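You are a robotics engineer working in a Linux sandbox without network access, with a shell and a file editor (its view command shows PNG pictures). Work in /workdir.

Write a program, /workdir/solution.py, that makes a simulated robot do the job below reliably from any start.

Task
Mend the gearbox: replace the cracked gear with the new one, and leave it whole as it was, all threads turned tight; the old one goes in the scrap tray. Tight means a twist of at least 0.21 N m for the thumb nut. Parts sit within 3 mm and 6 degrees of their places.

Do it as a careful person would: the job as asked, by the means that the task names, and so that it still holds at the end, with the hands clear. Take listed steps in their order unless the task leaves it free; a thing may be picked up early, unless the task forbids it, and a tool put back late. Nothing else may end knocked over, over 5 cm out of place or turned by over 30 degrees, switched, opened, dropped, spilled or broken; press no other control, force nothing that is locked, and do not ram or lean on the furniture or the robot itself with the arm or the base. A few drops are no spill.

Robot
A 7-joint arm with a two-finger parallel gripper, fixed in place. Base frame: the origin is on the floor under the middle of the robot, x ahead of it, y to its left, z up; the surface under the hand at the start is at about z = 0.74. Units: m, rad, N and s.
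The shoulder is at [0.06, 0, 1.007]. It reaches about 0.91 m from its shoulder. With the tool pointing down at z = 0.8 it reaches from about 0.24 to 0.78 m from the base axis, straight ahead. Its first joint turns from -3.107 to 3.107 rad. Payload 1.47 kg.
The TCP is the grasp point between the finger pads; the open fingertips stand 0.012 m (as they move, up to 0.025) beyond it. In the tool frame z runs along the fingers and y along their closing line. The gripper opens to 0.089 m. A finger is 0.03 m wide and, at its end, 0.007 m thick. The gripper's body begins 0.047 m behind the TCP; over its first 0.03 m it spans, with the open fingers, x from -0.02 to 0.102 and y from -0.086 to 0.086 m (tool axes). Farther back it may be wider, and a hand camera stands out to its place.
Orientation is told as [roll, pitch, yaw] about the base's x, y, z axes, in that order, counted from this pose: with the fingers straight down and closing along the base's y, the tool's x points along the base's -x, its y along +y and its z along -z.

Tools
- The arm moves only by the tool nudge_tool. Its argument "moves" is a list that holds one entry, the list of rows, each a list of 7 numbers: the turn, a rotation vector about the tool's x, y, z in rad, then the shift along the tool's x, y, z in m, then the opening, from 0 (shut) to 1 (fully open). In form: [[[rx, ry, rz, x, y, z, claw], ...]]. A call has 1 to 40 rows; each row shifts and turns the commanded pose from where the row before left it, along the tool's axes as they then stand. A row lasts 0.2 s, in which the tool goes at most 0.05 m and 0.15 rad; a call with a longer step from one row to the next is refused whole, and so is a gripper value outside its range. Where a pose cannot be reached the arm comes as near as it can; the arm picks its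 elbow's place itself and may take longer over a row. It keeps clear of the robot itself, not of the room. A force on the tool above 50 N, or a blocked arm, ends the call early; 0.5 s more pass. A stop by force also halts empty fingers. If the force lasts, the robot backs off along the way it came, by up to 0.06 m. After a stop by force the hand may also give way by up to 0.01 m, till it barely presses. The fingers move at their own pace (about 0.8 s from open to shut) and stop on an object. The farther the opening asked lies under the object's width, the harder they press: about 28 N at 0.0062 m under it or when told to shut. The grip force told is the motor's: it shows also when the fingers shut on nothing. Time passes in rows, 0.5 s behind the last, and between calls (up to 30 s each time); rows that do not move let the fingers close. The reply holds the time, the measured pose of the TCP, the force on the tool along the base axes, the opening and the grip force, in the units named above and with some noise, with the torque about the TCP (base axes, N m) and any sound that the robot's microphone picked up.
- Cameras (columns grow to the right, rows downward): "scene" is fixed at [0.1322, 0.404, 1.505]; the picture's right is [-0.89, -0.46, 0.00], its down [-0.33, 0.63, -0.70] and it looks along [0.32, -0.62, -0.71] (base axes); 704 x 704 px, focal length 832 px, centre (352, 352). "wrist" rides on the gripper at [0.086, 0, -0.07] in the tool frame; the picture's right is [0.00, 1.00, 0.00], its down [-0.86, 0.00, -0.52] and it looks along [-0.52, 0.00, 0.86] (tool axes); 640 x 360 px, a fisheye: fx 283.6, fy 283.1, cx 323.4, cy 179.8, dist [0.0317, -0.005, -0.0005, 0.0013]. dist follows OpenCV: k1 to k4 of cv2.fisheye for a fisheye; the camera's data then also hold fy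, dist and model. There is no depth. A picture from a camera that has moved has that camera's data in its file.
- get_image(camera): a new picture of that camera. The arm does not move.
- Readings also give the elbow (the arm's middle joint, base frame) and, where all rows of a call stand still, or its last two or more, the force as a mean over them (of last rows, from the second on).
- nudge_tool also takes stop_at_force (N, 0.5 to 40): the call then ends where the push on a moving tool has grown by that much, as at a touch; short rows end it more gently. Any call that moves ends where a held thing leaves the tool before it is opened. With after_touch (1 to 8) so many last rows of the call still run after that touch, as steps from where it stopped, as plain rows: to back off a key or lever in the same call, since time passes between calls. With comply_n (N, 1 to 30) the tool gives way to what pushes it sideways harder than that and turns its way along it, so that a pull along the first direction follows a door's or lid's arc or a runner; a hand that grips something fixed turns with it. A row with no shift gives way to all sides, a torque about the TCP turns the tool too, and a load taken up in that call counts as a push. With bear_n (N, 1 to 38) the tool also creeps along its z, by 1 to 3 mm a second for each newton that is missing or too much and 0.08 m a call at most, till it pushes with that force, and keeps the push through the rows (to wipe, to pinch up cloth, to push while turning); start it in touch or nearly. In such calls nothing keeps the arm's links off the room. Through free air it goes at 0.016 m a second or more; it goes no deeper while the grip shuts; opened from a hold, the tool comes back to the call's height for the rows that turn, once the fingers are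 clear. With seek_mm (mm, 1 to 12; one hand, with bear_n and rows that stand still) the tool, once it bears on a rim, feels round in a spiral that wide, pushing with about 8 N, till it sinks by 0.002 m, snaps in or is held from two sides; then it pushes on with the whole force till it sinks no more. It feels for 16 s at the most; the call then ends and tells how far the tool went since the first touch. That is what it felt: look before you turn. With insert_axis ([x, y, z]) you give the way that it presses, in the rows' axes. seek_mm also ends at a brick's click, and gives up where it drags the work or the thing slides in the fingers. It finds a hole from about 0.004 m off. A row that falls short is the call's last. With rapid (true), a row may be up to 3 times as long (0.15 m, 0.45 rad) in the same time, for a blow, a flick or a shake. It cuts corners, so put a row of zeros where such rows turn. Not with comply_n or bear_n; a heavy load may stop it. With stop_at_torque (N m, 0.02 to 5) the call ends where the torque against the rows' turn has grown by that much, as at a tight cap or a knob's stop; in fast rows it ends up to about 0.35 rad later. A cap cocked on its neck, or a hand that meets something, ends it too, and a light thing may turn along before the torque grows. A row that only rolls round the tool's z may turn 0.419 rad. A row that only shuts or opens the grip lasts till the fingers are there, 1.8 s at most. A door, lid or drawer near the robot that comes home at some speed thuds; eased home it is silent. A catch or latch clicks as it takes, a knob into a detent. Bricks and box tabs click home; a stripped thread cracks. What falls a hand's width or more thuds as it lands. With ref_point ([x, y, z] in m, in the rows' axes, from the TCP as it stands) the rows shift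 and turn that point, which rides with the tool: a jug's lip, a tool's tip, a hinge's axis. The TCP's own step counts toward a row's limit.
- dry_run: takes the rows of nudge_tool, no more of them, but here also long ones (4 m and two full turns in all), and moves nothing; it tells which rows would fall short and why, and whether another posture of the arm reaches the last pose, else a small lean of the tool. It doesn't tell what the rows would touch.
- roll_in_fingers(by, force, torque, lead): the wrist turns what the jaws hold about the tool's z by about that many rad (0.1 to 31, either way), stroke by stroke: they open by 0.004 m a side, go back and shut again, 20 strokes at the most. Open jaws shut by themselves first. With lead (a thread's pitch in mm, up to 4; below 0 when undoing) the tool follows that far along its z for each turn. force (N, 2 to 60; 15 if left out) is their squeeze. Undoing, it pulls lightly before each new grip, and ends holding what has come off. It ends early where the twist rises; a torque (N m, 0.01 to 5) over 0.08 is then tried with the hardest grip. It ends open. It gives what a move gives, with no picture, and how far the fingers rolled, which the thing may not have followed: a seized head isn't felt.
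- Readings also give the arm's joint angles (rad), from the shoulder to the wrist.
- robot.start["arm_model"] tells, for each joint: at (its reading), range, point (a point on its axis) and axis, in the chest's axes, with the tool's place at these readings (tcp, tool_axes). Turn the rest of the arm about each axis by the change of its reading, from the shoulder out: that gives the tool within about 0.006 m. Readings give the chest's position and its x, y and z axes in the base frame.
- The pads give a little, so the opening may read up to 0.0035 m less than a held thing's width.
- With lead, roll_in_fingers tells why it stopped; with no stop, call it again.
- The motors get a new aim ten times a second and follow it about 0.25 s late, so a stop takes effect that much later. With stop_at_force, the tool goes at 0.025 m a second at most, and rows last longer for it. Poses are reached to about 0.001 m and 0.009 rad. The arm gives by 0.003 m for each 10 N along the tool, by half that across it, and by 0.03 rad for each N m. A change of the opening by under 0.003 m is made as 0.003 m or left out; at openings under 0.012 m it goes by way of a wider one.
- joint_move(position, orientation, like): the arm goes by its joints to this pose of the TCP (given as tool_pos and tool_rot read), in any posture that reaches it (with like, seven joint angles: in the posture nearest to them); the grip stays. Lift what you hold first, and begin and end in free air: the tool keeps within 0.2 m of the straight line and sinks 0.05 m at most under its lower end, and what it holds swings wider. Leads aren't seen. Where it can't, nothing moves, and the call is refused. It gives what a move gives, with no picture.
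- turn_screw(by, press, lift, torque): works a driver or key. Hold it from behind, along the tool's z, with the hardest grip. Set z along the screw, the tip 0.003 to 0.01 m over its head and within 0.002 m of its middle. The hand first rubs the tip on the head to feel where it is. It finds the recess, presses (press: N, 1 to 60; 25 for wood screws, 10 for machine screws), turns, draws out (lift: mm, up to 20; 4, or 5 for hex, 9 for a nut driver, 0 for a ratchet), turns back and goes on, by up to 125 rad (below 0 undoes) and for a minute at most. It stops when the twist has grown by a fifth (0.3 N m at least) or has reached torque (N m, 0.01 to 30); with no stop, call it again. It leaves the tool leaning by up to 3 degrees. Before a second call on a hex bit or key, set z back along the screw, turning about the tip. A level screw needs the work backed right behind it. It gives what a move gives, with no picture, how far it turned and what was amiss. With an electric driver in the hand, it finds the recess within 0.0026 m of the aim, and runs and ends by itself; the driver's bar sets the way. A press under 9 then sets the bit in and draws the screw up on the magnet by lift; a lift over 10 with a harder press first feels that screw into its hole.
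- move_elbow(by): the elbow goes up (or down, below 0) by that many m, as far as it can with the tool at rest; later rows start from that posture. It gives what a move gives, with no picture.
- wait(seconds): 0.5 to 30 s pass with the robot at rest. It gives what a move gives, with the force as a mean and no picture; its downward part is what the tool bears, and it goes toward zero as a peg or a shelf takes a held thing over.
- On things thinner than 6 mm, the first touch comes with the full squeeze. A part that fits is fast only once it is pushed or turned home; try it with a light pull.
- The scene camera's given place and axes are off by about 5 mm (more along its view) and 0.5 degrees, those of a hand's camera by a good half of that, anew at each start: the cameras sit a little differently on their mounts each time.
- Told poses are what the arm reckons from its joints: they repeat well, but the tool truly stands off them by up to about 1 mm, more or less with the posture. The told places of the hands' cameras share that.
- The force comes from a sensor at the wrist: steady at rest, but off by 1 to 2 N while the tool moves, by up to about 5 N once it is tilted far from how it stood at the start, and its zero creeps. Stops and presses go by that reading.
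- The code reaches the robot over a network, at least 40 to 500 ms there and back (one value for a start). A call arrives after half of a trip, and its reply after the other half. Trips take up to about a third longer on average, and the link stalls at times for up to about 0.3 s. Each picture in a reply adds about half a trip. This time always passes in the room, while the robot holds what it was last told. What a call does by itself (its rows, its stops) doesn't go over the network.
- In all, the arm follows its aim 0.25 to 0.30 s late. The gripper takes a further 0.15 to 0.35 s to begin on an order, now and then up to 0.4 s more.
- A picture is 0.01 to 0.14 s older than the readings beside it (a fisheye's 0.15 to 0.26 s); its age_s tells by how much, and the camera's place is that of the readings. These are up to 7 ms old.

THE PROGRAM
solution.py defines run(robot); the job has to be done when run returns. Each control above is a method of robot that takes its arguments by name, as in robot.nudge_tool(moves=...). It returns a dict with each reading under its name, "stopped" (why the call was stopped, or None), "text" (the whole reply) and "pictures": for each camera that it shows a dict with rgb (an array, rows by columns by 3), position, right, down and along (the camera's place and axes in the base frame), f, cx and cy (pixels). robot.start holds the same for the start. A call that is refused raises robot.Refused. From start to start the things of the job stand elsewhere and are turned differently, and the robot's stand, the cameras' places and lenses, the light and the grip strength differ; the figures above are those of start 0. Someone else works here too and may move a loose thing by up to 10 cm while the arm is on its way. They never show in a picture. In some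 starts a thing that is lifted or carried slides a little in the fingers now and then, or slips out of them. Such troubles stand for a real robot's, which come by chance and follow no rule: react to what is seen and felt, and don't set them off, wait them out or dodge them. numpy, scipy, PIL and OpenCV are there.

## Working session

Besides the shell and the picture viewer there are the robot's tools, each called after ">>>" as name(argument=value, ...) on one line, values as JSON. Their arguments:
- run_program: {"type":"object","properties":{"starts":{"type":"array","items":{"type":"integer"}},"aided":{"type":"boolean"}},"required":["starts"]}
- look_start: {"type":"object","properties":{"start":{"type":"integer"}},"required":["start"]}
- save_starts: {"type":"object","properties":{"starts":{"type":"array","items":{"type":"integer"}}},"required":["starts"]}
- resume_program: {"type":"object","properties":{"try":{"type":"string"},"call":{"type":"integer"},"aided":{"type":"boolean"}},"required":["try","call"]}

Start 0 reads:
clock: 0.0
tool_pos: [0.4305, -0.1698, 1.0386]
tool_rot: [0.0, 0.0, 0.0]
ft_force: [0.1, 0.1, 0.0]
ft_torque: [-0.01, 0.02, 0.0]
grip_width: 0.0888
gripper_force: 0.2
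joint angles: [-0.749, -0.253, 0.284, 2.087, 0.073, 1.299, 2.648]
elbow: [0.052, 0.0272, 1.303]
chest position: [0.0001, 0.0, 1.0069]
chest axes: [[1.0, 0.0, 0.0], [0.0, 1.0, 0.0], [0.0, 0.0, 1.0]]
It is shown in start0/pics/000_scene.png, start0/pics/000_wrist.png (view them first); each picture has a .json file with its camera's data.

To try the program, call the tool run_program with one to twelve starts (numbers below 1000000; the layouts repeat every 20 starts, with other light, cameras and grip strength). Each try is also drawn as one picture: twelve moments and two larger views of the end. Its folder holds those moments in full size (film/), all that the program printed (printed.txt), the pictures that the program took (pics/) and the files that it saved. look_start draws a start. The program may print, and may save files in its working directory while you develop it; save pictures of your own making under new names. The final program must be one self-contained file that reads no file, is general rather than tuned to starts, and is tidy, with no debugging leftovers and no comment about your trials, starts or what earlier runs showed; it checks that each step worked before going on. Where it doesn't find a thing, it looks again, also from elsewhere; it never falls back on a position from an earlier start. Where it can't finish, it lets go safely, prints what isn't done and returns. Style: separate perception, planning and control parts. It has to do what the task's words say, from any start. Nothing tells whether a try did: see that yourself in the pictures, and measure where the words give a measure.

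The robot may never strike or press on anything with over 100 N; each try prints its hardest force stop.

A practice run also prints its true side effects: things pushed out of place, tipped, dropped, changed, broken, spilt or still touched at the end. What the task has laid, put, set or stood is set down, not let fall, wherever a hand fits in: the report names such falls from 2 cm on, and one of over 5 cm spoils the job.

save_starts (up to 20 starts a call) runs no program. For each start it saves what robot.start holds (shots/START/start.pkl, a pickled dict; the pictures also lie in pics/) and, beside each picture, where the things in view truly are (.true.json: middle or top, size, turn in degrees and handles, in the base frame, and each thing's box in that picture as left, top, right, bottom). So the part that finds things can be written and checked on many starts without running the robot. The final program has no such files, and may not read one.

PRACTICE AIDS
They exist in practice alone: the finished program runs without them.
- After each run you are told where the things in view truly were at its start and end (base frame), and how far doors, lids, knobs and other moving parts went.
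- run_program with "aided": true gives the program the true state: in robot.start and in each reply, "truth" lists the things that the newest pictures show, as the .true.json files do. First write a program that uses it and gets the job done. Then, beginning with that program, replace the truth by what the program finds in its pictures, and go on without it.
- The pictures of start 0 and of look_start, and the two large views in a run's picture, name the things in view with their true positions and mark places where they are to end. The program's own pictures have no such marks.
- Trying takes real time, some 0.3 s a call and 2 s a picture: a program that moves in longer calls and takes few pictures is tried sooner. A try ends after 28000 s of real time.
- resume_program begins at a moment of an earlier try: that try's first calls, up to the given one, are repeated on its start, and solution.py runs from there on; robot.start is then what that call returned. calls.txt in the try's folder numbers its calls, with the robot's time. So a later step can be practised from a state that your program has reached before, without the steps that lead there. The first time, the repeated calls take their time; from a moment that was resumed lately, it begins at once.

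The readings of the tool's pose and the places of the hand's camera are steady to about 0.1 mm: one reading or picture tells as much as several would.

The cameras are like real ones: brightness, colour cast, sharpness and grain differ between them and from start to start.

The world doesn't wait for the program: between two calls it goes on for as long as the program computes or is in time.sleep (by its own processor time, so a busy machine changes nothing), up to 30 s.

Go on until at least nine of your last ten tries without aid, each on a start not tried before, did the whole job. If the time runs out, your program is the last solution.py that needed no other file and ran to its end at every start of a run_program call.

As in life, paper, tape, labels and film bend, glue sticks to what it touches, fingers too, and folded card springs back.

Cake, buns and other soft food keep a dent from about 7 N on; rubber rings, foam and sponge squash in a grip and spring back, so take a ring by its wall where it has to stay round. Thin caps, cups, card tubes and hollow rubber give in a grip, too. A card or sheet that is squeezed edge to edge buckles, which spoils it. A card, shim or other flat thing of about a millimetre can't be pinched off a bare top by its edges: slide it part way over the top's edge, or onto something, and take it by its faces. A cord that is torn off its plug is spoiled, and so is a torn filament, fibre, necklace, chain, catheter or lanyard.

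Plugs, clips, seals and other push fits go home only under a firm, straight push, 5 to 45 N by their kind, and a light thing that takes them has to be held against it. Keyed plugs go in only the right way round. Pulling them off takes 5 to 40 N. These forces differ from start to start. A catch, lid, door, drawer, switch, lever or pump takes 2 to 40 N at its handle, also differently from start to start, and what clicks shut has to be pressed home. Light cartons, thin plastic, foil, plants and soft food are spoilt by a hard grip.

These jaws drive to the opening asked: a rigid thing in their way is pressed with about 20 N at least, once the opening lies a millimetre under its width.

```bash
cd /workdir; ls -laR . | head -50; cat start0/pics/*.json; nproc; free -g; python3 -c "import cv2, scipy, numpy; print(cv2.__version__, scipy.__version__, numpy.__version__)"; pip list 2>/dev/null
```

```text
.:
total 16
drwxr-xr-x  4 agent agent 4096 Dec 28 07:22 .
drwxr-xr-x 22 root  root  4096 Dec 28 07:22 ..
drwxr-xr-x  2 agent agent 4096 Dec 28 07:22 pics
drwxr-xr-x  3 agent agent 4096 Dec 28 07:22 start0

./pics:
total 8
drwxr-xr-x 2 agent agent 4096 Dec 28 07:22 .
drwxr-xr-x 4 agent agent 4096 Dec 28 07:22 ..

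./start0:
total 12
drwxr-xr-x 3 agent agent 4096 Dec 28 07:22 .
drwxr-xr-x 4 agent agent 4096 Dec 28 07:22 ..
drwxr-xr-x 2 agent agent 4096 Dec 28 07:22 pics

./start0/pics:
total 936
drwxr-xr-x 2 agent agent   4096 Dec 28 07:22 .
drwxr-xr-x 3 agent agent   4096 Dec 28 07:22 ..
-rw-r--r-- 1 agent agent    197 Jan  1  1970 000_scene.json
-rw-r--r-- 1 agent agent 614473 Jan  1  1970 000_scene.png
-rw-r--r-- 1 agent agent    272 Jan  1  1970 000_wrist.json
-rw-r--r-- 1 agent agent 321164 Jan  1  1970 000_wrist.png
{"position": [0.1322, 0.404, 1.505], "right": [-0.8875, -0.4608, 0.0], "down": [-0.3275, 0.6307, -0.7035], "along": [0.3242, -0.6244, -0.7107], "f": 832.1, "cx": 352.0, "cy": 352.0, "age_s": 0.112}{"position": [0.3454, -0.1693, 1.1084], "right": [0.0004, 1.0, 0.0016], "down": [0.8557, -0.0012, 0.5176], "along": [0.5176, 0.0011, -0.8557], "f": 283.6, "cx": 323.4, "cy": 179.8, "fy": 283.1, "dist": [0.0317, -0.005, -0.0005, 0.0013], "model": "fisheye", "age_s": 0.185}2
               total        used        free      shared  buff/cache   available
Mem:               3           0           3           0           0           3
Swap:              0           0           0
4.12.0 1.16.1 2.3.5
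```

View /workdir/start0/pics/000_scene.png

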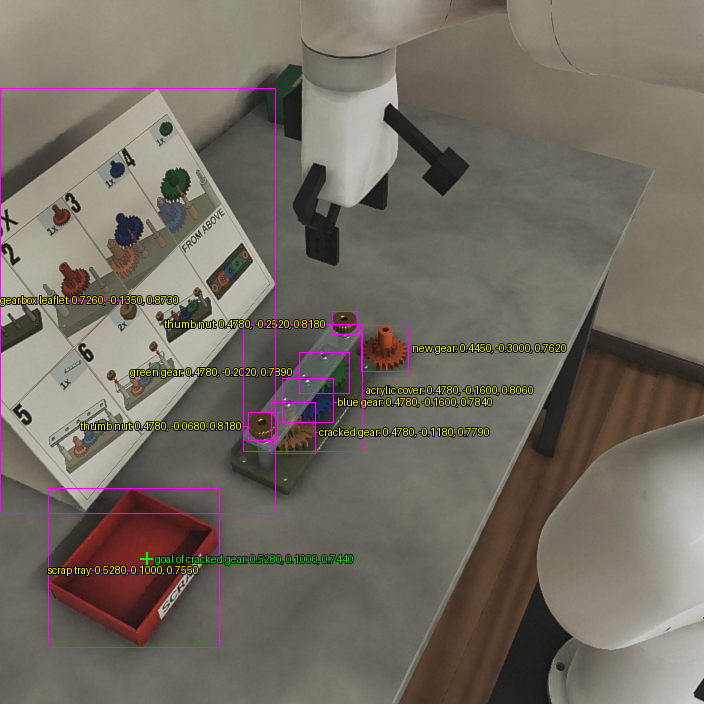

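View /workdir/start0/pics/000_wrist.png

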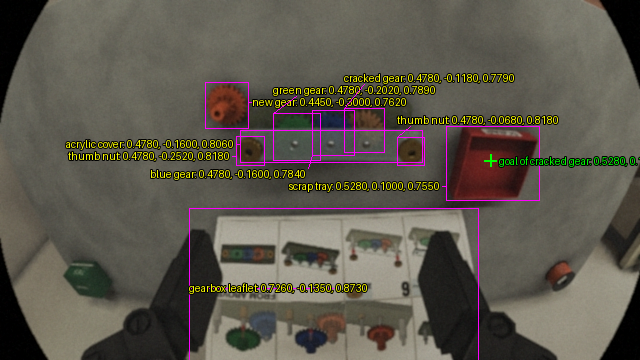

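>>> save_starts(starts=[0,1,2,3,4,5,6,7,8,9,10,11,12,13,14,15,16,17,18,19])

```text
shots/0: start.pkl, pics/000_scene.true.json, pics/000_wrist.true.json
shots/1: start.pkl, pics/000_scene.true.json, pics/000_wrist.true.json
shots/2: start.pkl, pics/000_scene.true.json, pics/000_wrist.true.json
shots/3: start.pkl, pics/000_scene.true.json, pics/000_wrist.true.json
shots/4: start.pkl, pics/000_scene.true.json, pics/000_wrist.true.json
shots/5: start.pkl, pics/000_scene.true.json, pics/000_wrist.true.json
shots/6: start.pkl, pics/000_scene.true.json, pics/000_wrist.true.json
shots/7: start.pkl, pics/000_scene.true.json, pics/000_wrist.true.json
shots/8: start.pkl, pics/000_scene.true.json, pics/000_wrist.true.json
shots/9: start.pkl, pics/000_scene.true.json, pics/000_wrist.true.json
shots/10: start.pkl, pics/000_scene.true.json, pics/000_wrist.true.json
shots/11: start.pkl, pics/000_scene.true.json, pics/000_wrist.true.json
shots/12: start.pkl, pics/000_scene.true.json, pics/000_wrist.true.json
shots/13: start.pkl, pics/000_scene.true.json, pics/000_wrist.true.json
shots/14: start.pkl, pics/000_scene.true.json, pics/000_wrist.true.json
shots/15: start.pkl, pics/000_scene.true.json, pics/000_wrist.true.json
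shots/16: start.pkl, pics/000_scene.true.json, pics/000_wrist.true.json
shots/17: start.pkl, pics/000_scene.true.json, pics/000_wrist.true.json
shots/18: start.pkl, pics/000_scene.true.json, pics/000_wrist.true.json
shots/19: start.pkl, pics/000_scene.true.json, pics/000_wrist.true.json
```

```bash
cd /workdir; ls -R shots/0; cat shots/0/pics/000_scene.true.json; echo; cat shots/0/pics/000_wrist.true.json; echo; python3 -c "
import pickle
d=pickle.load(open('shots/0/start.pkl','rb'))
for k,v in d.items():
    if k=='pictures':
        for c,p in v.items(): print(c,{a:(b if a!='rgb' else b.shape) for a,b in p.items()})
    else: print(k,':',v)
"
```

```text
shots/0:
pics
start.pkl

shots/0/pics:
000_scene.json
000_scene.png
000_scene.true.json
000_wrist.json
000_wrist.png
000_wrist.true.json
{"time_s": 0.0, "things": [{"name": "new gear", "centre": [0.445, -0.3, 0.762], "size": [0.059, 0.06, 0.044], "yaw": -83.0, "tilt": 0, "foot_top_z": [0.74, 0.784], "box": [361, 325, 408, 371]}, {"name": "blue gear", "centre": [0.478, -0.16, 0.784], "size": [0.059, 0.06, 0.034], "yaw": -90.0, "tilt": 0, "foot_top_z": [0.767, 0.801], "box": [282, 378, 333, 422]}, {"name": "green gear", "centre": [0.478, -0.202, 0.789], "size": [0.059, 0.06, 0.024], "yaw": -90.0, "tilt": 0, "foot_top_z": [0.777, 0.801], "box": [299, 352, 349, 393]}, {"name": "acrylic cover", "centre": [0.478, -0.16, 0.806], "size": [0.212, 0.038, 0.008], "yaw": -90.0, "tilt": 0, "foot_top_z": [0.802, 0.81], "box": [243, 324, 362, 451]}, {"name": "thumb nut", "centre": [0.478, -0.068, 0.818], "size": [0.03, 0.029, 0.017], "yaw": -90.0, "tilt": 0, "foot_top_z": [0.81, 0.827], "box": [248, 412, 277, 440]}, {"name": "thumb nut", "centre": [0.478, -0.252, 0.818], "size": [0.03, 0.029, 0.017], "yaw": -90.0, "tilt": 0, "foot_top_z":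 [0.81, 0.827], "box": [332, 311, 357, 334]}, {"name": "cracked gear", "centre": [0.478, -0.118, 0.779], "size": [0.059, 0.06, 0.044], "yaw": -90.0, "tilt": 0, "foot_top_z": [0.757, 0.801], "box": [271, 402, 315, 453]}, {"name": "scrap tray", "top": [0.528, 0.1, 0.744], "size": [0.122, 0.102], "yaw": -90.0}, {"name": "gearbox leaflet", "centre": [0.726, -0.135, 0.873], "size": [0.42, 0.193, 0.265], "yaw": -88.0, "tilt": 0, "foot_top_z": [0.74, 1.005], "box": [0, 88, 275, 513]}, {"name": "scrap tray", "centre": [0.528, 0.1, 0.755], "size": [0.13, 0.11, 0.03], "yaw": -90.0, "tilt": 0, "foot_top_z": [0.74, 0.77], "box": [48, 488, 219, 647]}]}
{"time_s": 0.0, "things": [{"name": "new gear", "centre": [0.445, -0.3, 0.762], "size": [0.059, 0.06, 0.044], "yaw": -83.0, "tilt": 0, "foot_top_z": [0.74, 0.784], "box": [205, 82, 248, 128]}, {"name": "blue gear", "centre": [0.478, -0.16, 0.784], "size": [0.059, 0.06, 0.034], "yaw": -90.0, "tilt": 0, "foot_top_z": [0.767, 0.801], "box": [312, 110, 354, 155]}, {"name": "green gear", "centre": [0.478, -0.202, 0.789], "size": [0.059, 0.06, 0.024], "yaw": -90.0, "tilt": 0, "foot_top_z": [0.777, 0.801], "box": [273, 113, 320, 160]}, {"name": "acrylic cover", "centre": [0.478, -0.16, 0.806], "size": [0.212, 0.038, 0.008], "yaw": -90.0, "tilt": 0, "foot_top_z": [0.802, 0.81], "box": [240, 130, 422, 162]}, {"name": "thumb nut", "centre": [0.478, -0.068, 0.818], "size": [0.03, 0.029, 0.017], "yaw": -90.0, "tilt": 0, "foot_top_z": [0.81, 0.827], "box": [397, 137, 424, 165]}, {"name": "thumb nut", "centre": [0.478, -0.252, 0.818], "size": [0.03, 0.029, 0.017], "yaw": -90.0, "tilt": 0, "foot_top_z": [0.81, 0.827], "box": [236, 136, 264, 165]}, {"name": "cracked gear", "centre": [0.478, -0.118, 0.779], "size": [0.059, 0.06, 0.044], "yaw": -90.0, "tilt":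 0, "foot_top_z": [0.757, 0.801], "box": [344, 108, 384, 152]}, {"name": "scrap tray", "top": [0.528, 0.1, 0.744], "size": [0.122, 0.102], "yaw": -90.0}, {"name": "gearbox leaflet", "centre": [0.726, -0.135, 0.873], "size": [0.42, 0.193, 0.265], "yaw": -88.0, "tilt": 0, "foot_top_z": [0.74, 1.005], "box": [189, 208, 478, 366]}, {"name": "scrap tray", "centre": [0.528, 0.1, 0.755], "size": [0.13, 0.11, 0.03], "yaw": -90.0, "tilt": 0, "foot_top_z": [0.74, 0.77], "box": [446, 126, 539, 200]}]}
stopped : None
text : clock: 0.0
tool_pos: [0.4305, -0.1698, 1.0386]
tool_rot: [0.0, 0.0, 0.0]
ft_force: [0.1, 0.1, 0.0]
ft_torque: [-0.01, 0.02, 0.0]
grip_width: 0.0888
gripper_force: 0.2
joint angles: [-0.749, -0.253, 0.284, 2.087, 0.073, 1.299, 2.648]
elbow: [0.052, 0.0272, 1.303]
chest position: [0.0001, 0.0, 1.0069]
chest axes: [[1.0, 0.0, 0.0], [0.0, 1.0, 0.0], [0.0, 0.0, 1.0]]
clock : 0.0
tool_pos : [0.4305, -0.1698, 1.0386]
tool_rot : [0.0, 0.0, 0.0]
ft_force : [0.1, 0.1, 0.0]
ft_torque : [-0.01, 0.02, 0.0]
grip_width : 0.0888
gripper_force : 0.2
joint angles : [-0.749, -0.253, 0.284, 2.087, 0.073, 1.299, 2.648]
elbow : [0.052, 0.0272, 1.303]
chest position : [0.0001, 0.0, 1.0069]
chest axes : [[1.0, 0.0, 0.0], [0.0, 1.0, 0.0], [0.0, 0.0, 1.0]]
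scene {'position': array([0.1322, 0.404 , 1.505 ]), 'right': array([-0.8875, -0.4608,  0.    ]), 'down': array([-0.3275,  0.6307, -0.7035]), 'along': array([ 0.3242, -0.6244, -0.7107]), 'f': 832.1, 'cx': 352.0, 'cy': 352.0, 'age_s': 0.112, 'rgb': (704, 704, 3)}
wrist {'position': array([ 0.3454, -0.1693,  1.1084]), 'right': array([4.0e-04, 1.0e+00, 1.6e-03]), 'down': array([ 0.8557, -0.0012,  0.5176]), 'along': array([ 0.5176,  0.0011, -0.8557]), 'f': 283.6, 'cx': 323.4, 'cy': 179.8, 'fy': 283.1, 'dist': array([ 0.0317, -0.005 , -0.0005,  0.0013]), 'model': 'fisheye', 'age_s': 0.185, 'rgb': (360, 640, 3)}
arm_model : {'at': [-0.74962, -0.25237, 0.28397, 2.08689, 0.0733, 1.29818, 2.64766], 'range': [[-3.05433, 3.05433], [-2.02458, 2.05949], [-3.05433, 3.05433], [-0.05236, 3.15905], [-3.05433, 3.05433], [-1.65806, 3.10669], [-3.05433, 3.05433]], 'point': [[0.06, 0.0, 0.0], [0.06, 0.0, 0.0], [0.0064, 0.0499, 0.2837], [0.0522, 0.0274, 0.2963], [0.3636, -0.1338, 0.2785], [0.3636, -0.1338, 0.2785], [0.4306, -0.1698, 0.1815]], 'axis': [[0.0, 0.0, 1.0], [0.6813, 0.732, 0.0], [-0.1828, 0.1702, 0.9683], [0.4554, 0.8875, -0.07], [0.8481, -0.4564, -0.2692], [0.474, 0.8805, 0.0005], [0.0003, 0.0005, -1.0]], 'slides': [False, False, False, False, False, False, False], 'tcp': [0.4306, -0.1698, 0.0317], 'tool_axes': [[-1.0, -0.0001, -0.0003], [-0.0001, 1.0, 0.0005], [0.0003, 0.0005, -1.0]]}
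```

```bash
cd /workdir; mkdir -p view; python3 -c "
import pickle,cv2,numpy as np
for g in range(5):
    ims=[]
    for s in range(g*4,g*4+4):
        d=pickle.load(open(f'shots/{s}/start.pkl','rb'))
        a=d['pictures']['scene']['rgb'][:,:,::-1].copy()
        cv2.putText(a,str(s),(10,30),0,1,(0,255,255),2)
        ims.append(a)
    cv2.imwrite(f'view/scene_{g}.png',np.vstack([np.hstack(ims[:2]),np.hstack(ims[2:])]))
for g in range(2):
    ims=[]
    for s in range(g*10,g*10+10):
        d=pickle.load(open(f'shots/{s}/start.pkl','rb'))
        a=d['pictures']['wrist']['rgb'][:,:,::-1].copy()
        cv2.putText(a,str(s),(10,30),0,1,(0,255,255),2)
        ims.append(a)
    cv2.imwrite(f'view/wrist_{g}.png',np.vstack([np.hstack(ims[i:i+2]) for i in range(0,10,2)]))
"
```

```text
(no output)
```

View /workdir/view/scene_0.png

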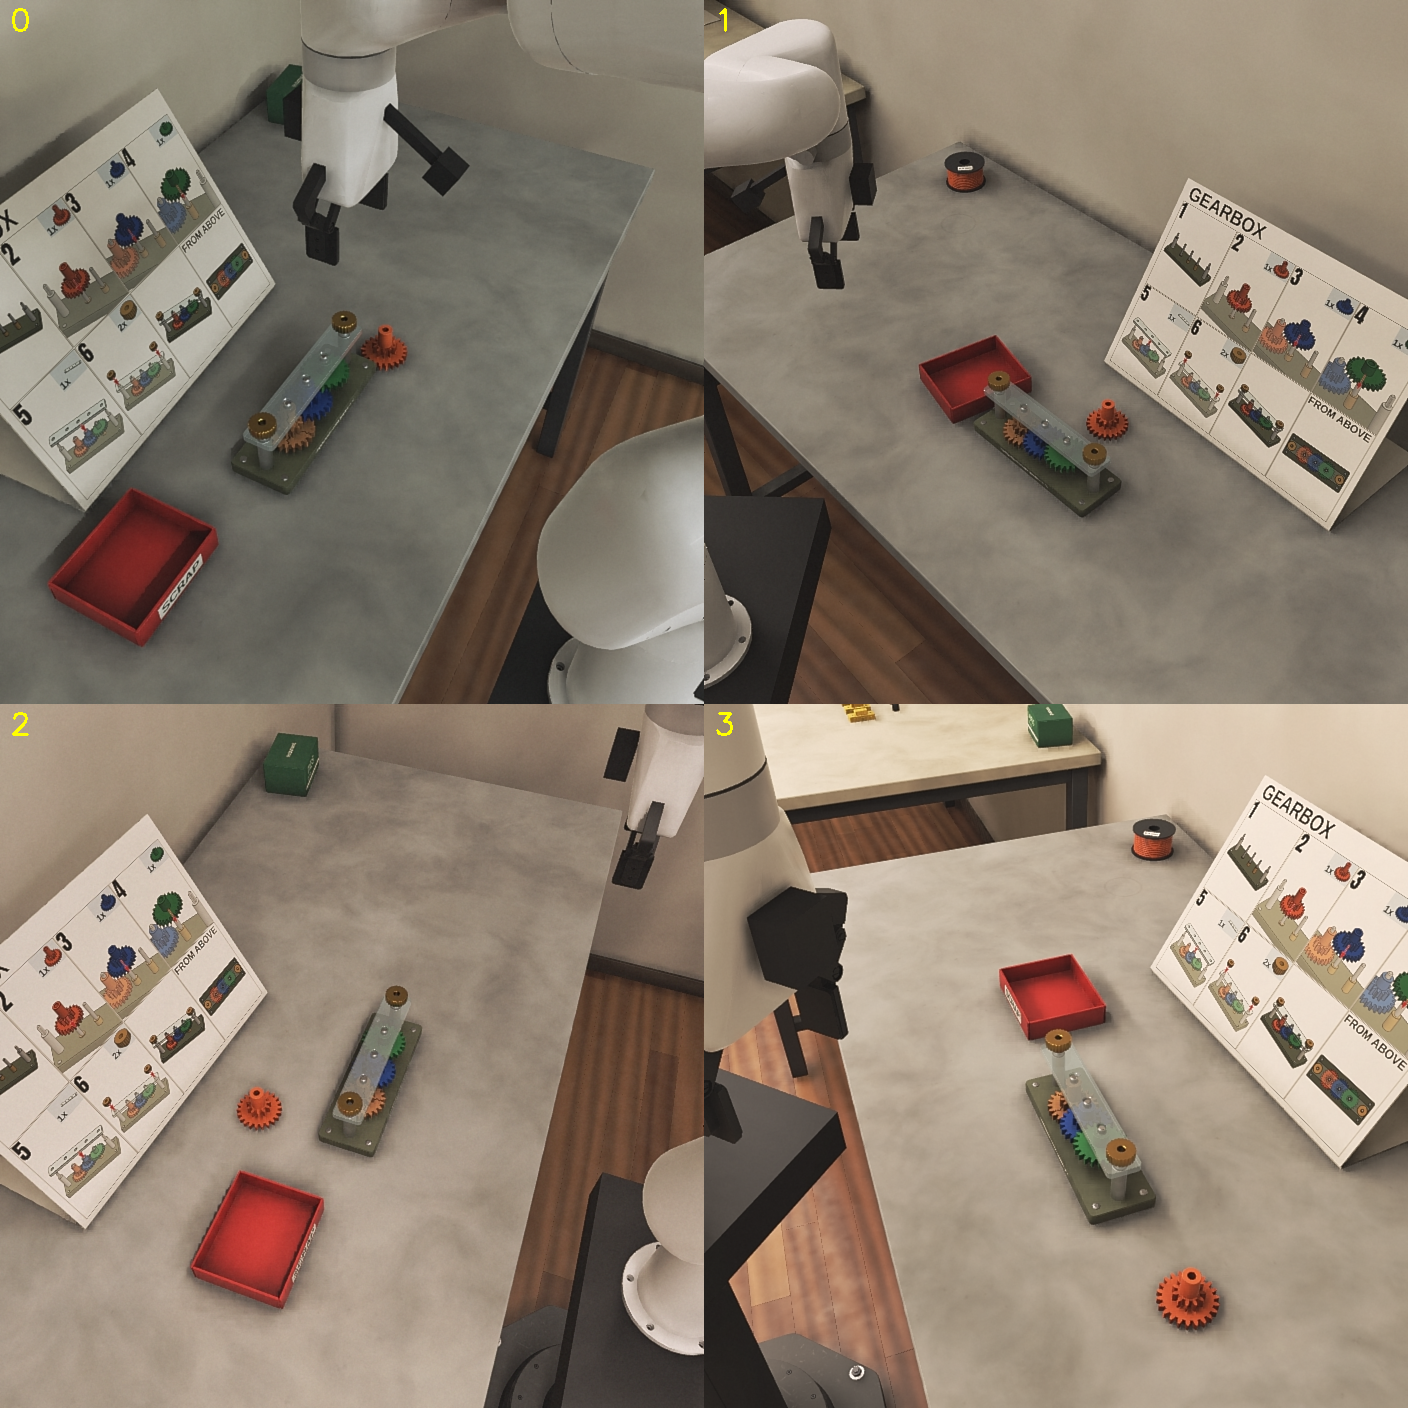

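View /workdir/view/wrist_0.png

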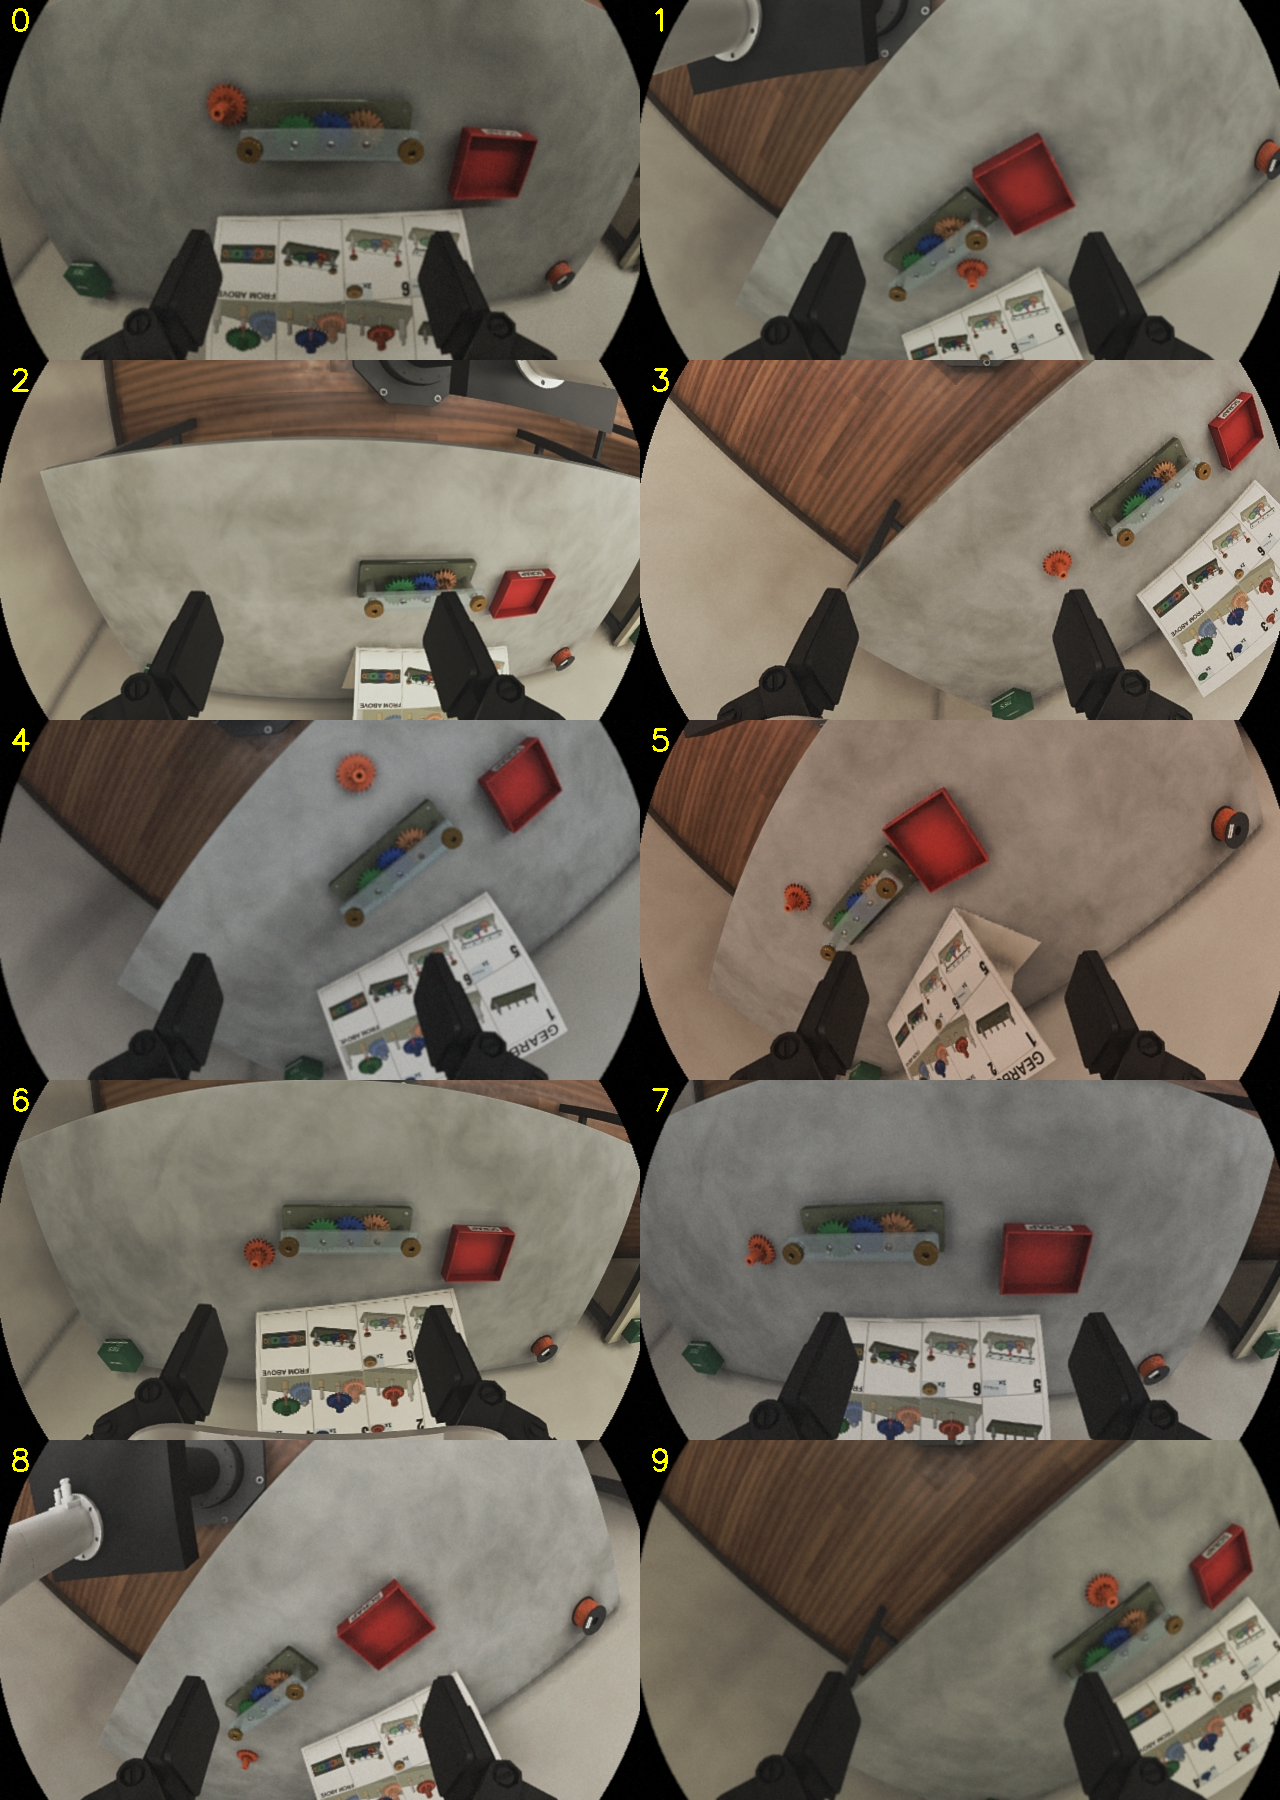

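```bash
cd /workdir; python3 -c "
import json,pickle
for s in range(20):
    d=pickle.load(open(f'shots/{s}/start.pkl','rb'))
    T={}
    for c in ['scene','wrist']:
        for t in json.load(open(f'shots/{s}/pics/000_{c}.true.json'))['things']:
            if 'centre' in t: T[(t['name'],tuple(t['centre']))]=t
    print(s,d['tool_pos'],d['tool_rot'],d['chest position'],d['pictures']['scene']['position'])
    print('   ','; '.join(f\"{k[0].split()[0]} {k[1][0]:.3f},{k[1][1]:.3f},{k[1][2]:.3f} y{t['yaw']:.0f}\" for k,t in sorted(T.items())))
"
```

```text
0 [0.4305, -0.1698, 1.0386] [0.0, 0.0, 0.0] [0.0001, 0.0, 1.0069] [0.1322 0.404  1.505 ]
    acrylic 0.478,-0.160,0.806 y-90; blue 0.478,-0.160,0.784 y-90; cracked 0.478,-0.118,0.779 y-90; gearbox 0.726,-0.135,0.873 y-88; green 0.478,-0.202,0.789 y-90; new 0.445,-0.300,0.762 y-83; scrap 0.528,0.100,0.755 y-90; thumb 0.478,-0.252,0.818 y-90; thumb 0.478,-0.068,0.818 y-90
1 [0.2018, 0.3457, 1.042] [0.002, -0.002, 0.0] [0.0001, -0.0001, 1.0071] [ 0.4912 -0.5862  1.7313]
    acrylic 0.451,0.296,0.806 y-45; blue 0.451,0.296,0.784 y-45; cracked 0.422,0.325,0.779 y-45; green 0.481,0.266,0.789 y-45; new 0.536,0.359,0.762 y-106; scrap 0.343,0.436,0.755 y-147; thumb 0.386,0.361,0.818 y-45; thumb 0.516,0.231,0.818 y-45
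2 [0.2461, -0.3312, 1.0669] [0.002, 0.004, 0.0] [0.0, -0.0001, 1.0069] [0.3139 0.3912 1.567 ]
    acrylic 0.478,-0.160,0.806 y-90; blue 0.478,-0.160,0.784 y-90; cracked 0.478,-0.118,0.779 y-90; green 0.478,-0.202,0.789 y-90; new 0.604,-0.066,0.762 y-50; thumb 0.478,-0.252,0.818 y-90; thumb 0.478,-0.068,0.818 y-90
3 [0.3895, -0.0438, 1.1157] [0.0, 0.002, 0.0] [-0.0001, 0.0, 1.0069] [ 0.6945 -0.2997  1.4448]
    acrylic 0.451,0.296,0.806 y-45; blue 0.451,0.296,0.784 y-45; cracked 0.422,0.325,0.779 y-45; green 0.481,0.266,0.789 y-45; new 0.621,0.149,0.762 y-47; thumb 0.386,0.361,0.818 y-45; thumb 0.516,0.231,0.818 y-45
4 [0.3626, 0.2507, 1.1007] [0.0, 0.0, 0.0] [0.0001, 0.0001, 1.007] [-0.2191  0.6557  1.4794]
    acrylic 0.451,0.366,0.806 y-45; blue 0.451,0.366,0.784 y-45; cracked 0.422,0.396,0.779 y-45; green 0.481,0.337,0.789 y-45; new 0.314,0.303,0.762 y-79; thumb 0.386,0.431,0.818 y-45; thumb 0.516,0.301,0.818 y-45
5 [0.3519, 0.4015, 1.0996] [0.0, 0.0, 0.0] [0.0001, -0.0001, 1.007] [ 0.8154 -0.4858  1.3449]
    acrylic 0.522,0.225,0.806 y-45; blue 0.522,0.225,0.784 y-45; cracked 0.492,0.254,0.779 y-45; green 0.551,0.195,0.789 y-45; new 0.517,0.076,0.762 y-108; scrap 0.412,0.359,0.755 y32; thumb 0.457,0.290,0.818 y-45; thumb 0.587,0.160,0.818 y-45
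6 [0.3659, -0.2019, 1.1138] [0.0, 0.0, 0.0] [0.0001, -0.0002, 1.007] [0.1022 0.3397 1.5037]
    acrylic 0.478,-0.160,0.806 y-90; blue 0.478,-0.160,0.784 y-90; cracked 0.478,-0.118,0.779 y-90; green 0.478,-0.202,0.789 y-90; new 0.533,-0.319,0.762 y27; thumb 0.478,-0.252,0.818 y-90; thumb 0.478,-0.068,0.818 y-90
7 [0.39, -0.0743, 1.0534] [0.0, 0.0, 0.0] [-0.0002, 0.0001, 1.0071] [ 0.1716 -0.7803  1.4298]
    acrylic 0.478,-0.210,0.806 y-90; blue 0.478,-0.210,0.784 y-90; cracked 0.478,-0.168,0.779 y-90; gearbox 0.753,-0.142,0.873 y-88; green 0.478,-0.252,0.789 y-90; new 0.514,-0.431,0.762 y-42; scrap 0.528,0.050,0.755 y-90; thumb 0.478,-0.302,0.818 y-90; thumb 0.478,-0.118,0.818 y-90
8 [0.0972, 0.441, 1.0866] [0.0, 0.0, 0.0] [-0.0001, -0.0001, 1.007] [ 0.3798 -0.31    1.4521]
    acrylic 0.416,0.331,0.806 y-45; blue 0.416,0.331,0.784 y-45; cracked 0.386,0.361,0.779 y-45; green 0.445,0.301,0.789 y-45; new 0.690,0.236,0.762 y59; scrap 0.267,0.550,0.755 y-45; thumb 0.351,0.396,0.818 y-45; thumb 0.481,0.266,0.818 y-45
9 [0.3805, 0.0686, 1.0652] [-0.002, 0.0, 0.0] [0.0001, -0.0003, 1.007] [ 0.5427 -0.1514  1.5303]
    acrylic 0.557,0.331,0.806 y-45; blue 0.557,0.331,0.784 y-45; cracked 0.528,0.361,0.779 y-45; green 0.587,0.302,0.789 y-45; new 0.475,0.292,0.762 y120; thumb 0.492,0.396,0.818 y-45; thumb 0.622,0.266,0.818 y-45
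10 [0.3967, -0.0026, 1.0602] [-0.002, 0.0, 0.0] [0.0001, 0.0, 1.007] [0.0125 0.4901 1.413 ]
    acrylic 0.478,-0.010,0.806 y-90; blue 0.478,-0.010,0.784 y-90; cracked 0.478,0.032,0.779 y-90; gearbox 0.728,0.028,0.873 y-85; green 0.478,-0.052,0.789 y-90; new 0.515,-0.297,0.762 y-71; scrap 0.511,0.174,0.755 y147; thumb 0.478,-0.102,0.818 y-90; thumb 0.478,0.082,0.818 y-90
11 [0.1079, 0.4024, 1.0878] [0.0, 0.0, 0.0] [0.0001, -0.0, 1.0071] [ 0.7166 -0.1547  1.527 ]
    acrylic 0.486,0.260,0.806 y-45; blue 0.486,0.260,0.784 y-45; cracked 0.457,0.290,0.779 y-45; green 0.516,0.231,0.789 y-45; new 0.632,0.167,0.762 y59; scrap 0.338,0.479,0.755 y-45; thumb 0.421,0.325,0.818 y-45; thumb 0.552,0.195,0.818 y-45
12 [0.4051, 0.1135, 1.0623] [0.003, 0.002, -0.009] [-0.0001, 0.0001, 1.0071] [ 0.201  -0.4773  1.5887]
    acrylic 0.478,-0.110,0.806 y-90; blue 0.478,-0.110,0.784 y-90; cracked 0.478,-0.068,0.779 y-90; green 0.478,-0.152,0.789 y-90; new 0.460,-0.262,0.762 y134; scrap 0.528,0.150,0.755 y-90; thumb 0.478,-0.202,0.818 y-90; thumb 0.478,-0.018,0.818 y-90
13 [0.3591, 0.1088, 1.0896] [0.0, 0.0, -0.002] [0.0, -0.0, 1.0071] [ 0.1988 -0.7601  1.8857]
    acrylic 0.478,-0.160,0.806 y-90; blue 0.478,-0.160,0.784 y-90; cracked 0.478,-0.118,0.779 y-90; green 0.478,-0.202,0.789 y-90; new 0.403,-0.328,0.762 y-104; scrap 0.528,0.100,0.755 y-90; thumb 0.478,-0.252,0.818 y-90; thumb 0.478,-0.068,0.818 y-90
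14 [0.3923, 0.0007, 1.0531] [0.0, 0.0, 0.0] [0.0002, -0.0001, 1.0073] [ 0.7407 -0.25    1.4225]
    acrylic 0.451,0.366,0.806 y-45; blue 0.451,0.366,0.784 y-45; cracked 0.422,0.396,0.779 y-45; green 0.481,0.337,0.789 y-45; new 0.592,0.319,0.762 y-23; thumb 0.386,0.431,0.818 y-45; thumb 0.516,0.301,0.818 y-45
15 [0.5229, 0.065, 1.0314] [-0.002, 0.0, 0.0] [0.0001, 0.0001, 1.0071] [ 0.0276 -0.5584  1.4097]
    acrylic 0.478,-0.010,0.806 y-90; blue 0.478,-0.010,0.784 y-90; cracked 0.478,0.032,0.779 y-90; gearbox 0.787,-0.122,0.873 y-89; green 0.478,-0.052,0.789 y-90; new 0.454,-0.233,0.762 y-74; scrap 0.528,0.250,0.755 y-90; thumb 0.478,-0.102,0.818 y-90; thumb 0.478,0.082,0.818 y-90
16 [0.3478, 0.2567, 1.1165] [0.0, 0.0, 0.0] [-0.0001, -0.0001, 1.007] [-0.1199  0.7608  1.4299]
    acrylic 0.380,0.366,0.806 y-45; blue 0.380,0.366,0.784 y-45; cracked 0.351,0.396,0.779 y-45; green 0.410,0.337,0.789 y-45; new 0.513,0.318,0.762 y118; scrap 0.222,0.447,0.755 y-133; thumb 0.315,0.431,0.818 y-45; thumb 0.445,0.301,0.818 y-45
17 [0.4831, -0.2072, 1.106] [-0.002, 0.0, 0.0] [-0.0001, 0.0001, 1.0073] [-1.1000e-03  3.4950e-01  1.5669e+00]
    acrylic 0.478,-0.060,0.806 y-90; blue 0.478,-0.060,0.784 y-90; cracked 0.478,-0.018,0.779 y-90; gearbox 0.724,-0.068,0.873 y-90; green 0.478,-0.102,0.789 y-90; new 0.438,-0.312,0.762 y-163; thumb 0.478,-0.152,0.818 y-90; thumb 0.478,0.032,0.818 y-90
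18 [0.349, 0.4039, 1.1121] [0.0, 0.0, 0.0] [0.0, -0.0, 1.007] [ 0.559  -0.2495  1.4456]
    acrylic 0.557,0.331,0.806 y-45; blue 0.557,0.331,0.784 y-45; cracked 0.528,0.360,0.779 y-45; green 0.587,0.301,0.789 y-45; new 0.500,0.233,0.762 y-108; scrap 0.409,0.550,0.755 y-45; thumb 0.492,0.396,0.818 y-45; thumb 0.622,0.266,0.818 y-45
19 [0.4316, -0.1996, 1.0526] [0.0, 0.0, 0.0] [-0.0001, -0.0002, 1.0069] [ 0.1362 -0.649   1.4163]
    acrylic 0.478,-0.110,0.806 y-90; blue 0.478,-0.110,0.784 y-90; cracked 0.478,-0.068,0.779 y-90; gearbox 0.779,-0.124,0.873 y-94; green 0.478,-0.152,0.789 y-90; new 0.553,-0.316,0.762 y141; scrap 0.522,0.070,0.755 y157; thumb 0.478,-0.202,0.818 y-90; thumb 0.478,-0.018,0.818 y-90
```

View /workdir/view/wrist_1.png

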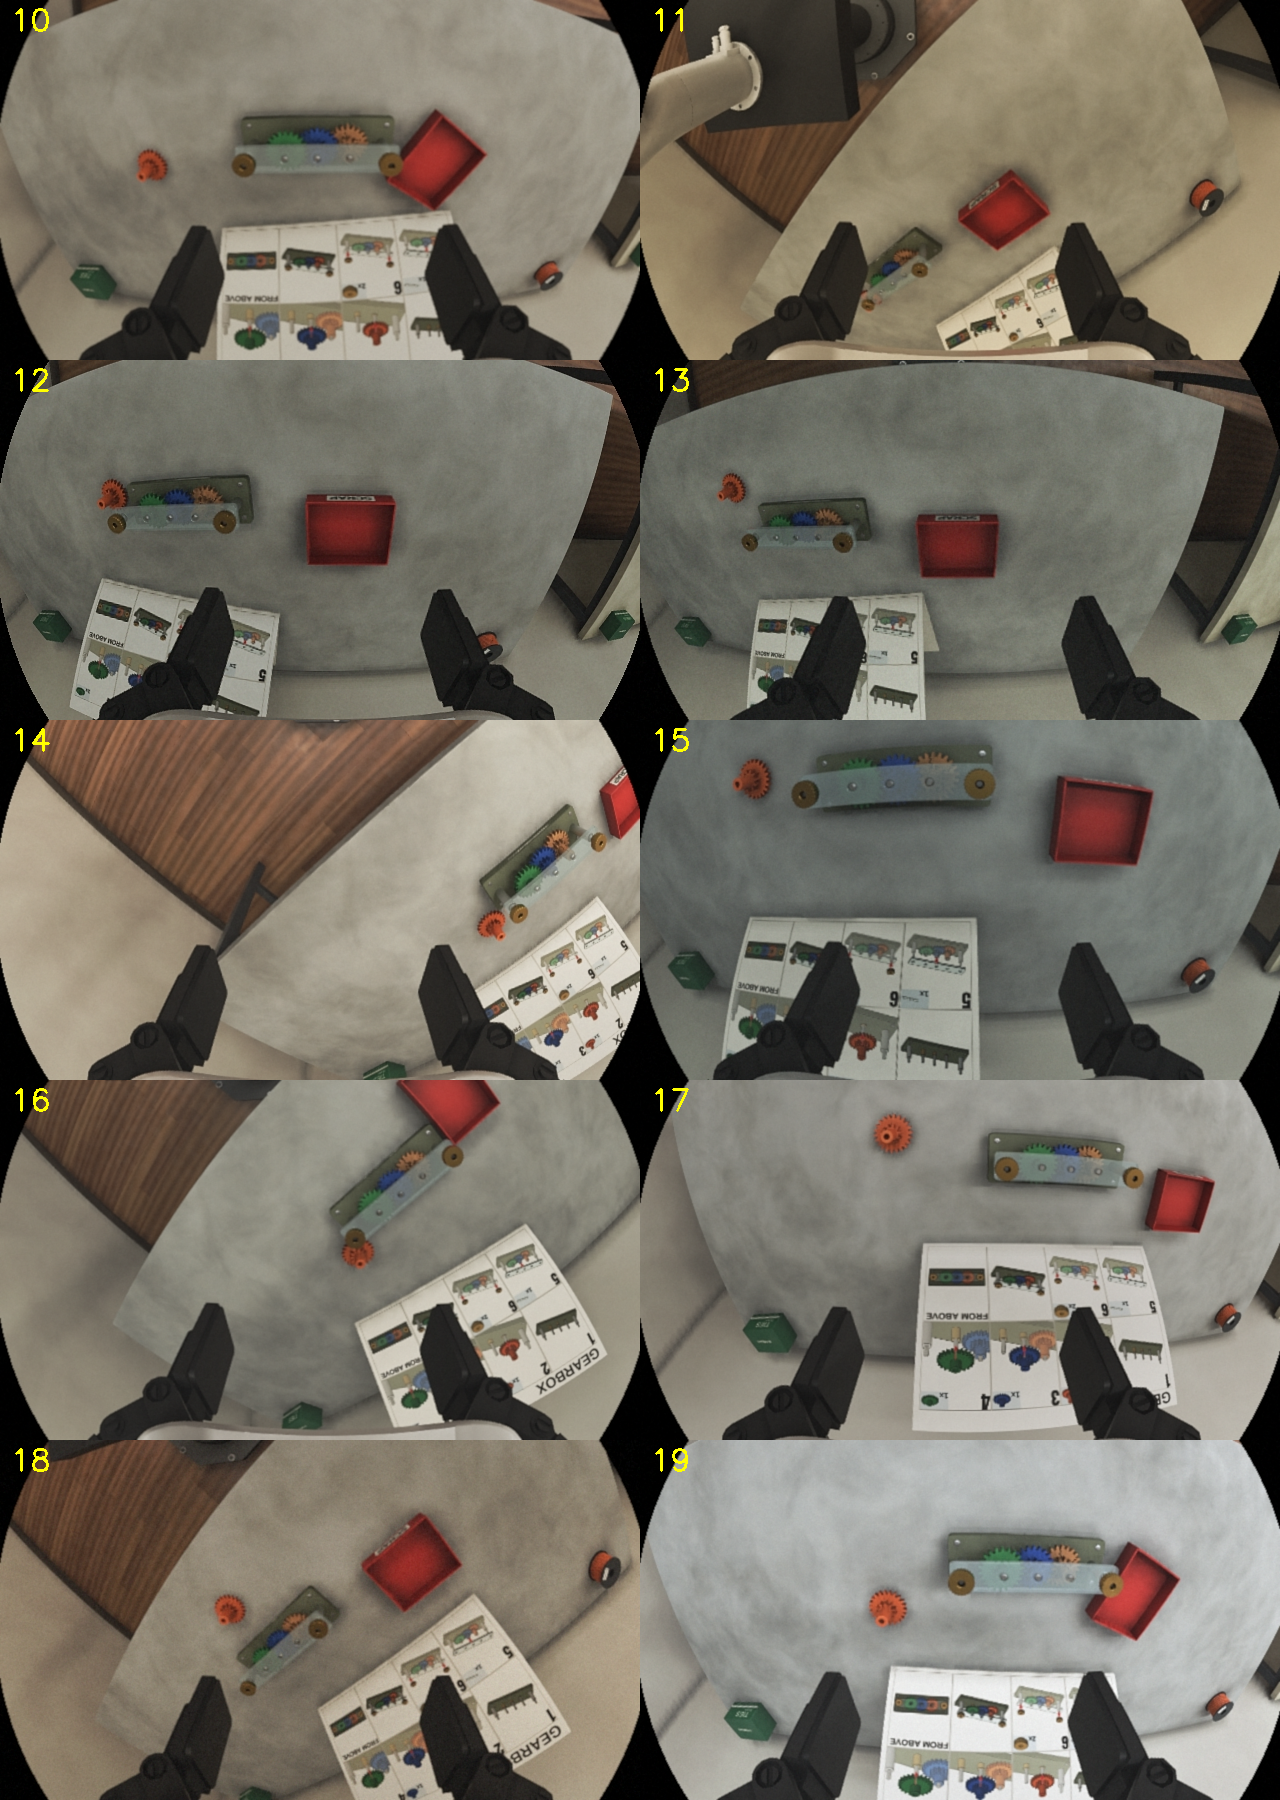

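```bash
cd /workdir; python3 -c "
import pickle,cv2,numpy as np
d=pickle.load(open('shots/3/start.pkl','rb'))
a=d['pictures']['scene']['rgb'][:,:,::-1]
b=cv2.resize(a[310:640,300:540],None,fx=3.5,fy=3.5,interpolation=cv2.INTER_CUBIC)
d=pickle.load(open('shots/1/start.pkl','rb'))
a=d['pictures']['scene']['rgb'][:,:,::-1]
c=cv2.resize(a[170:500,400:704],None,fx=3.5,fy=3.5,interpolation=cv2.INTER_CUBIC)
cv2.imwrite('view/z.png',np.hstack([b,c]))
"
```

```text
(no output)
```

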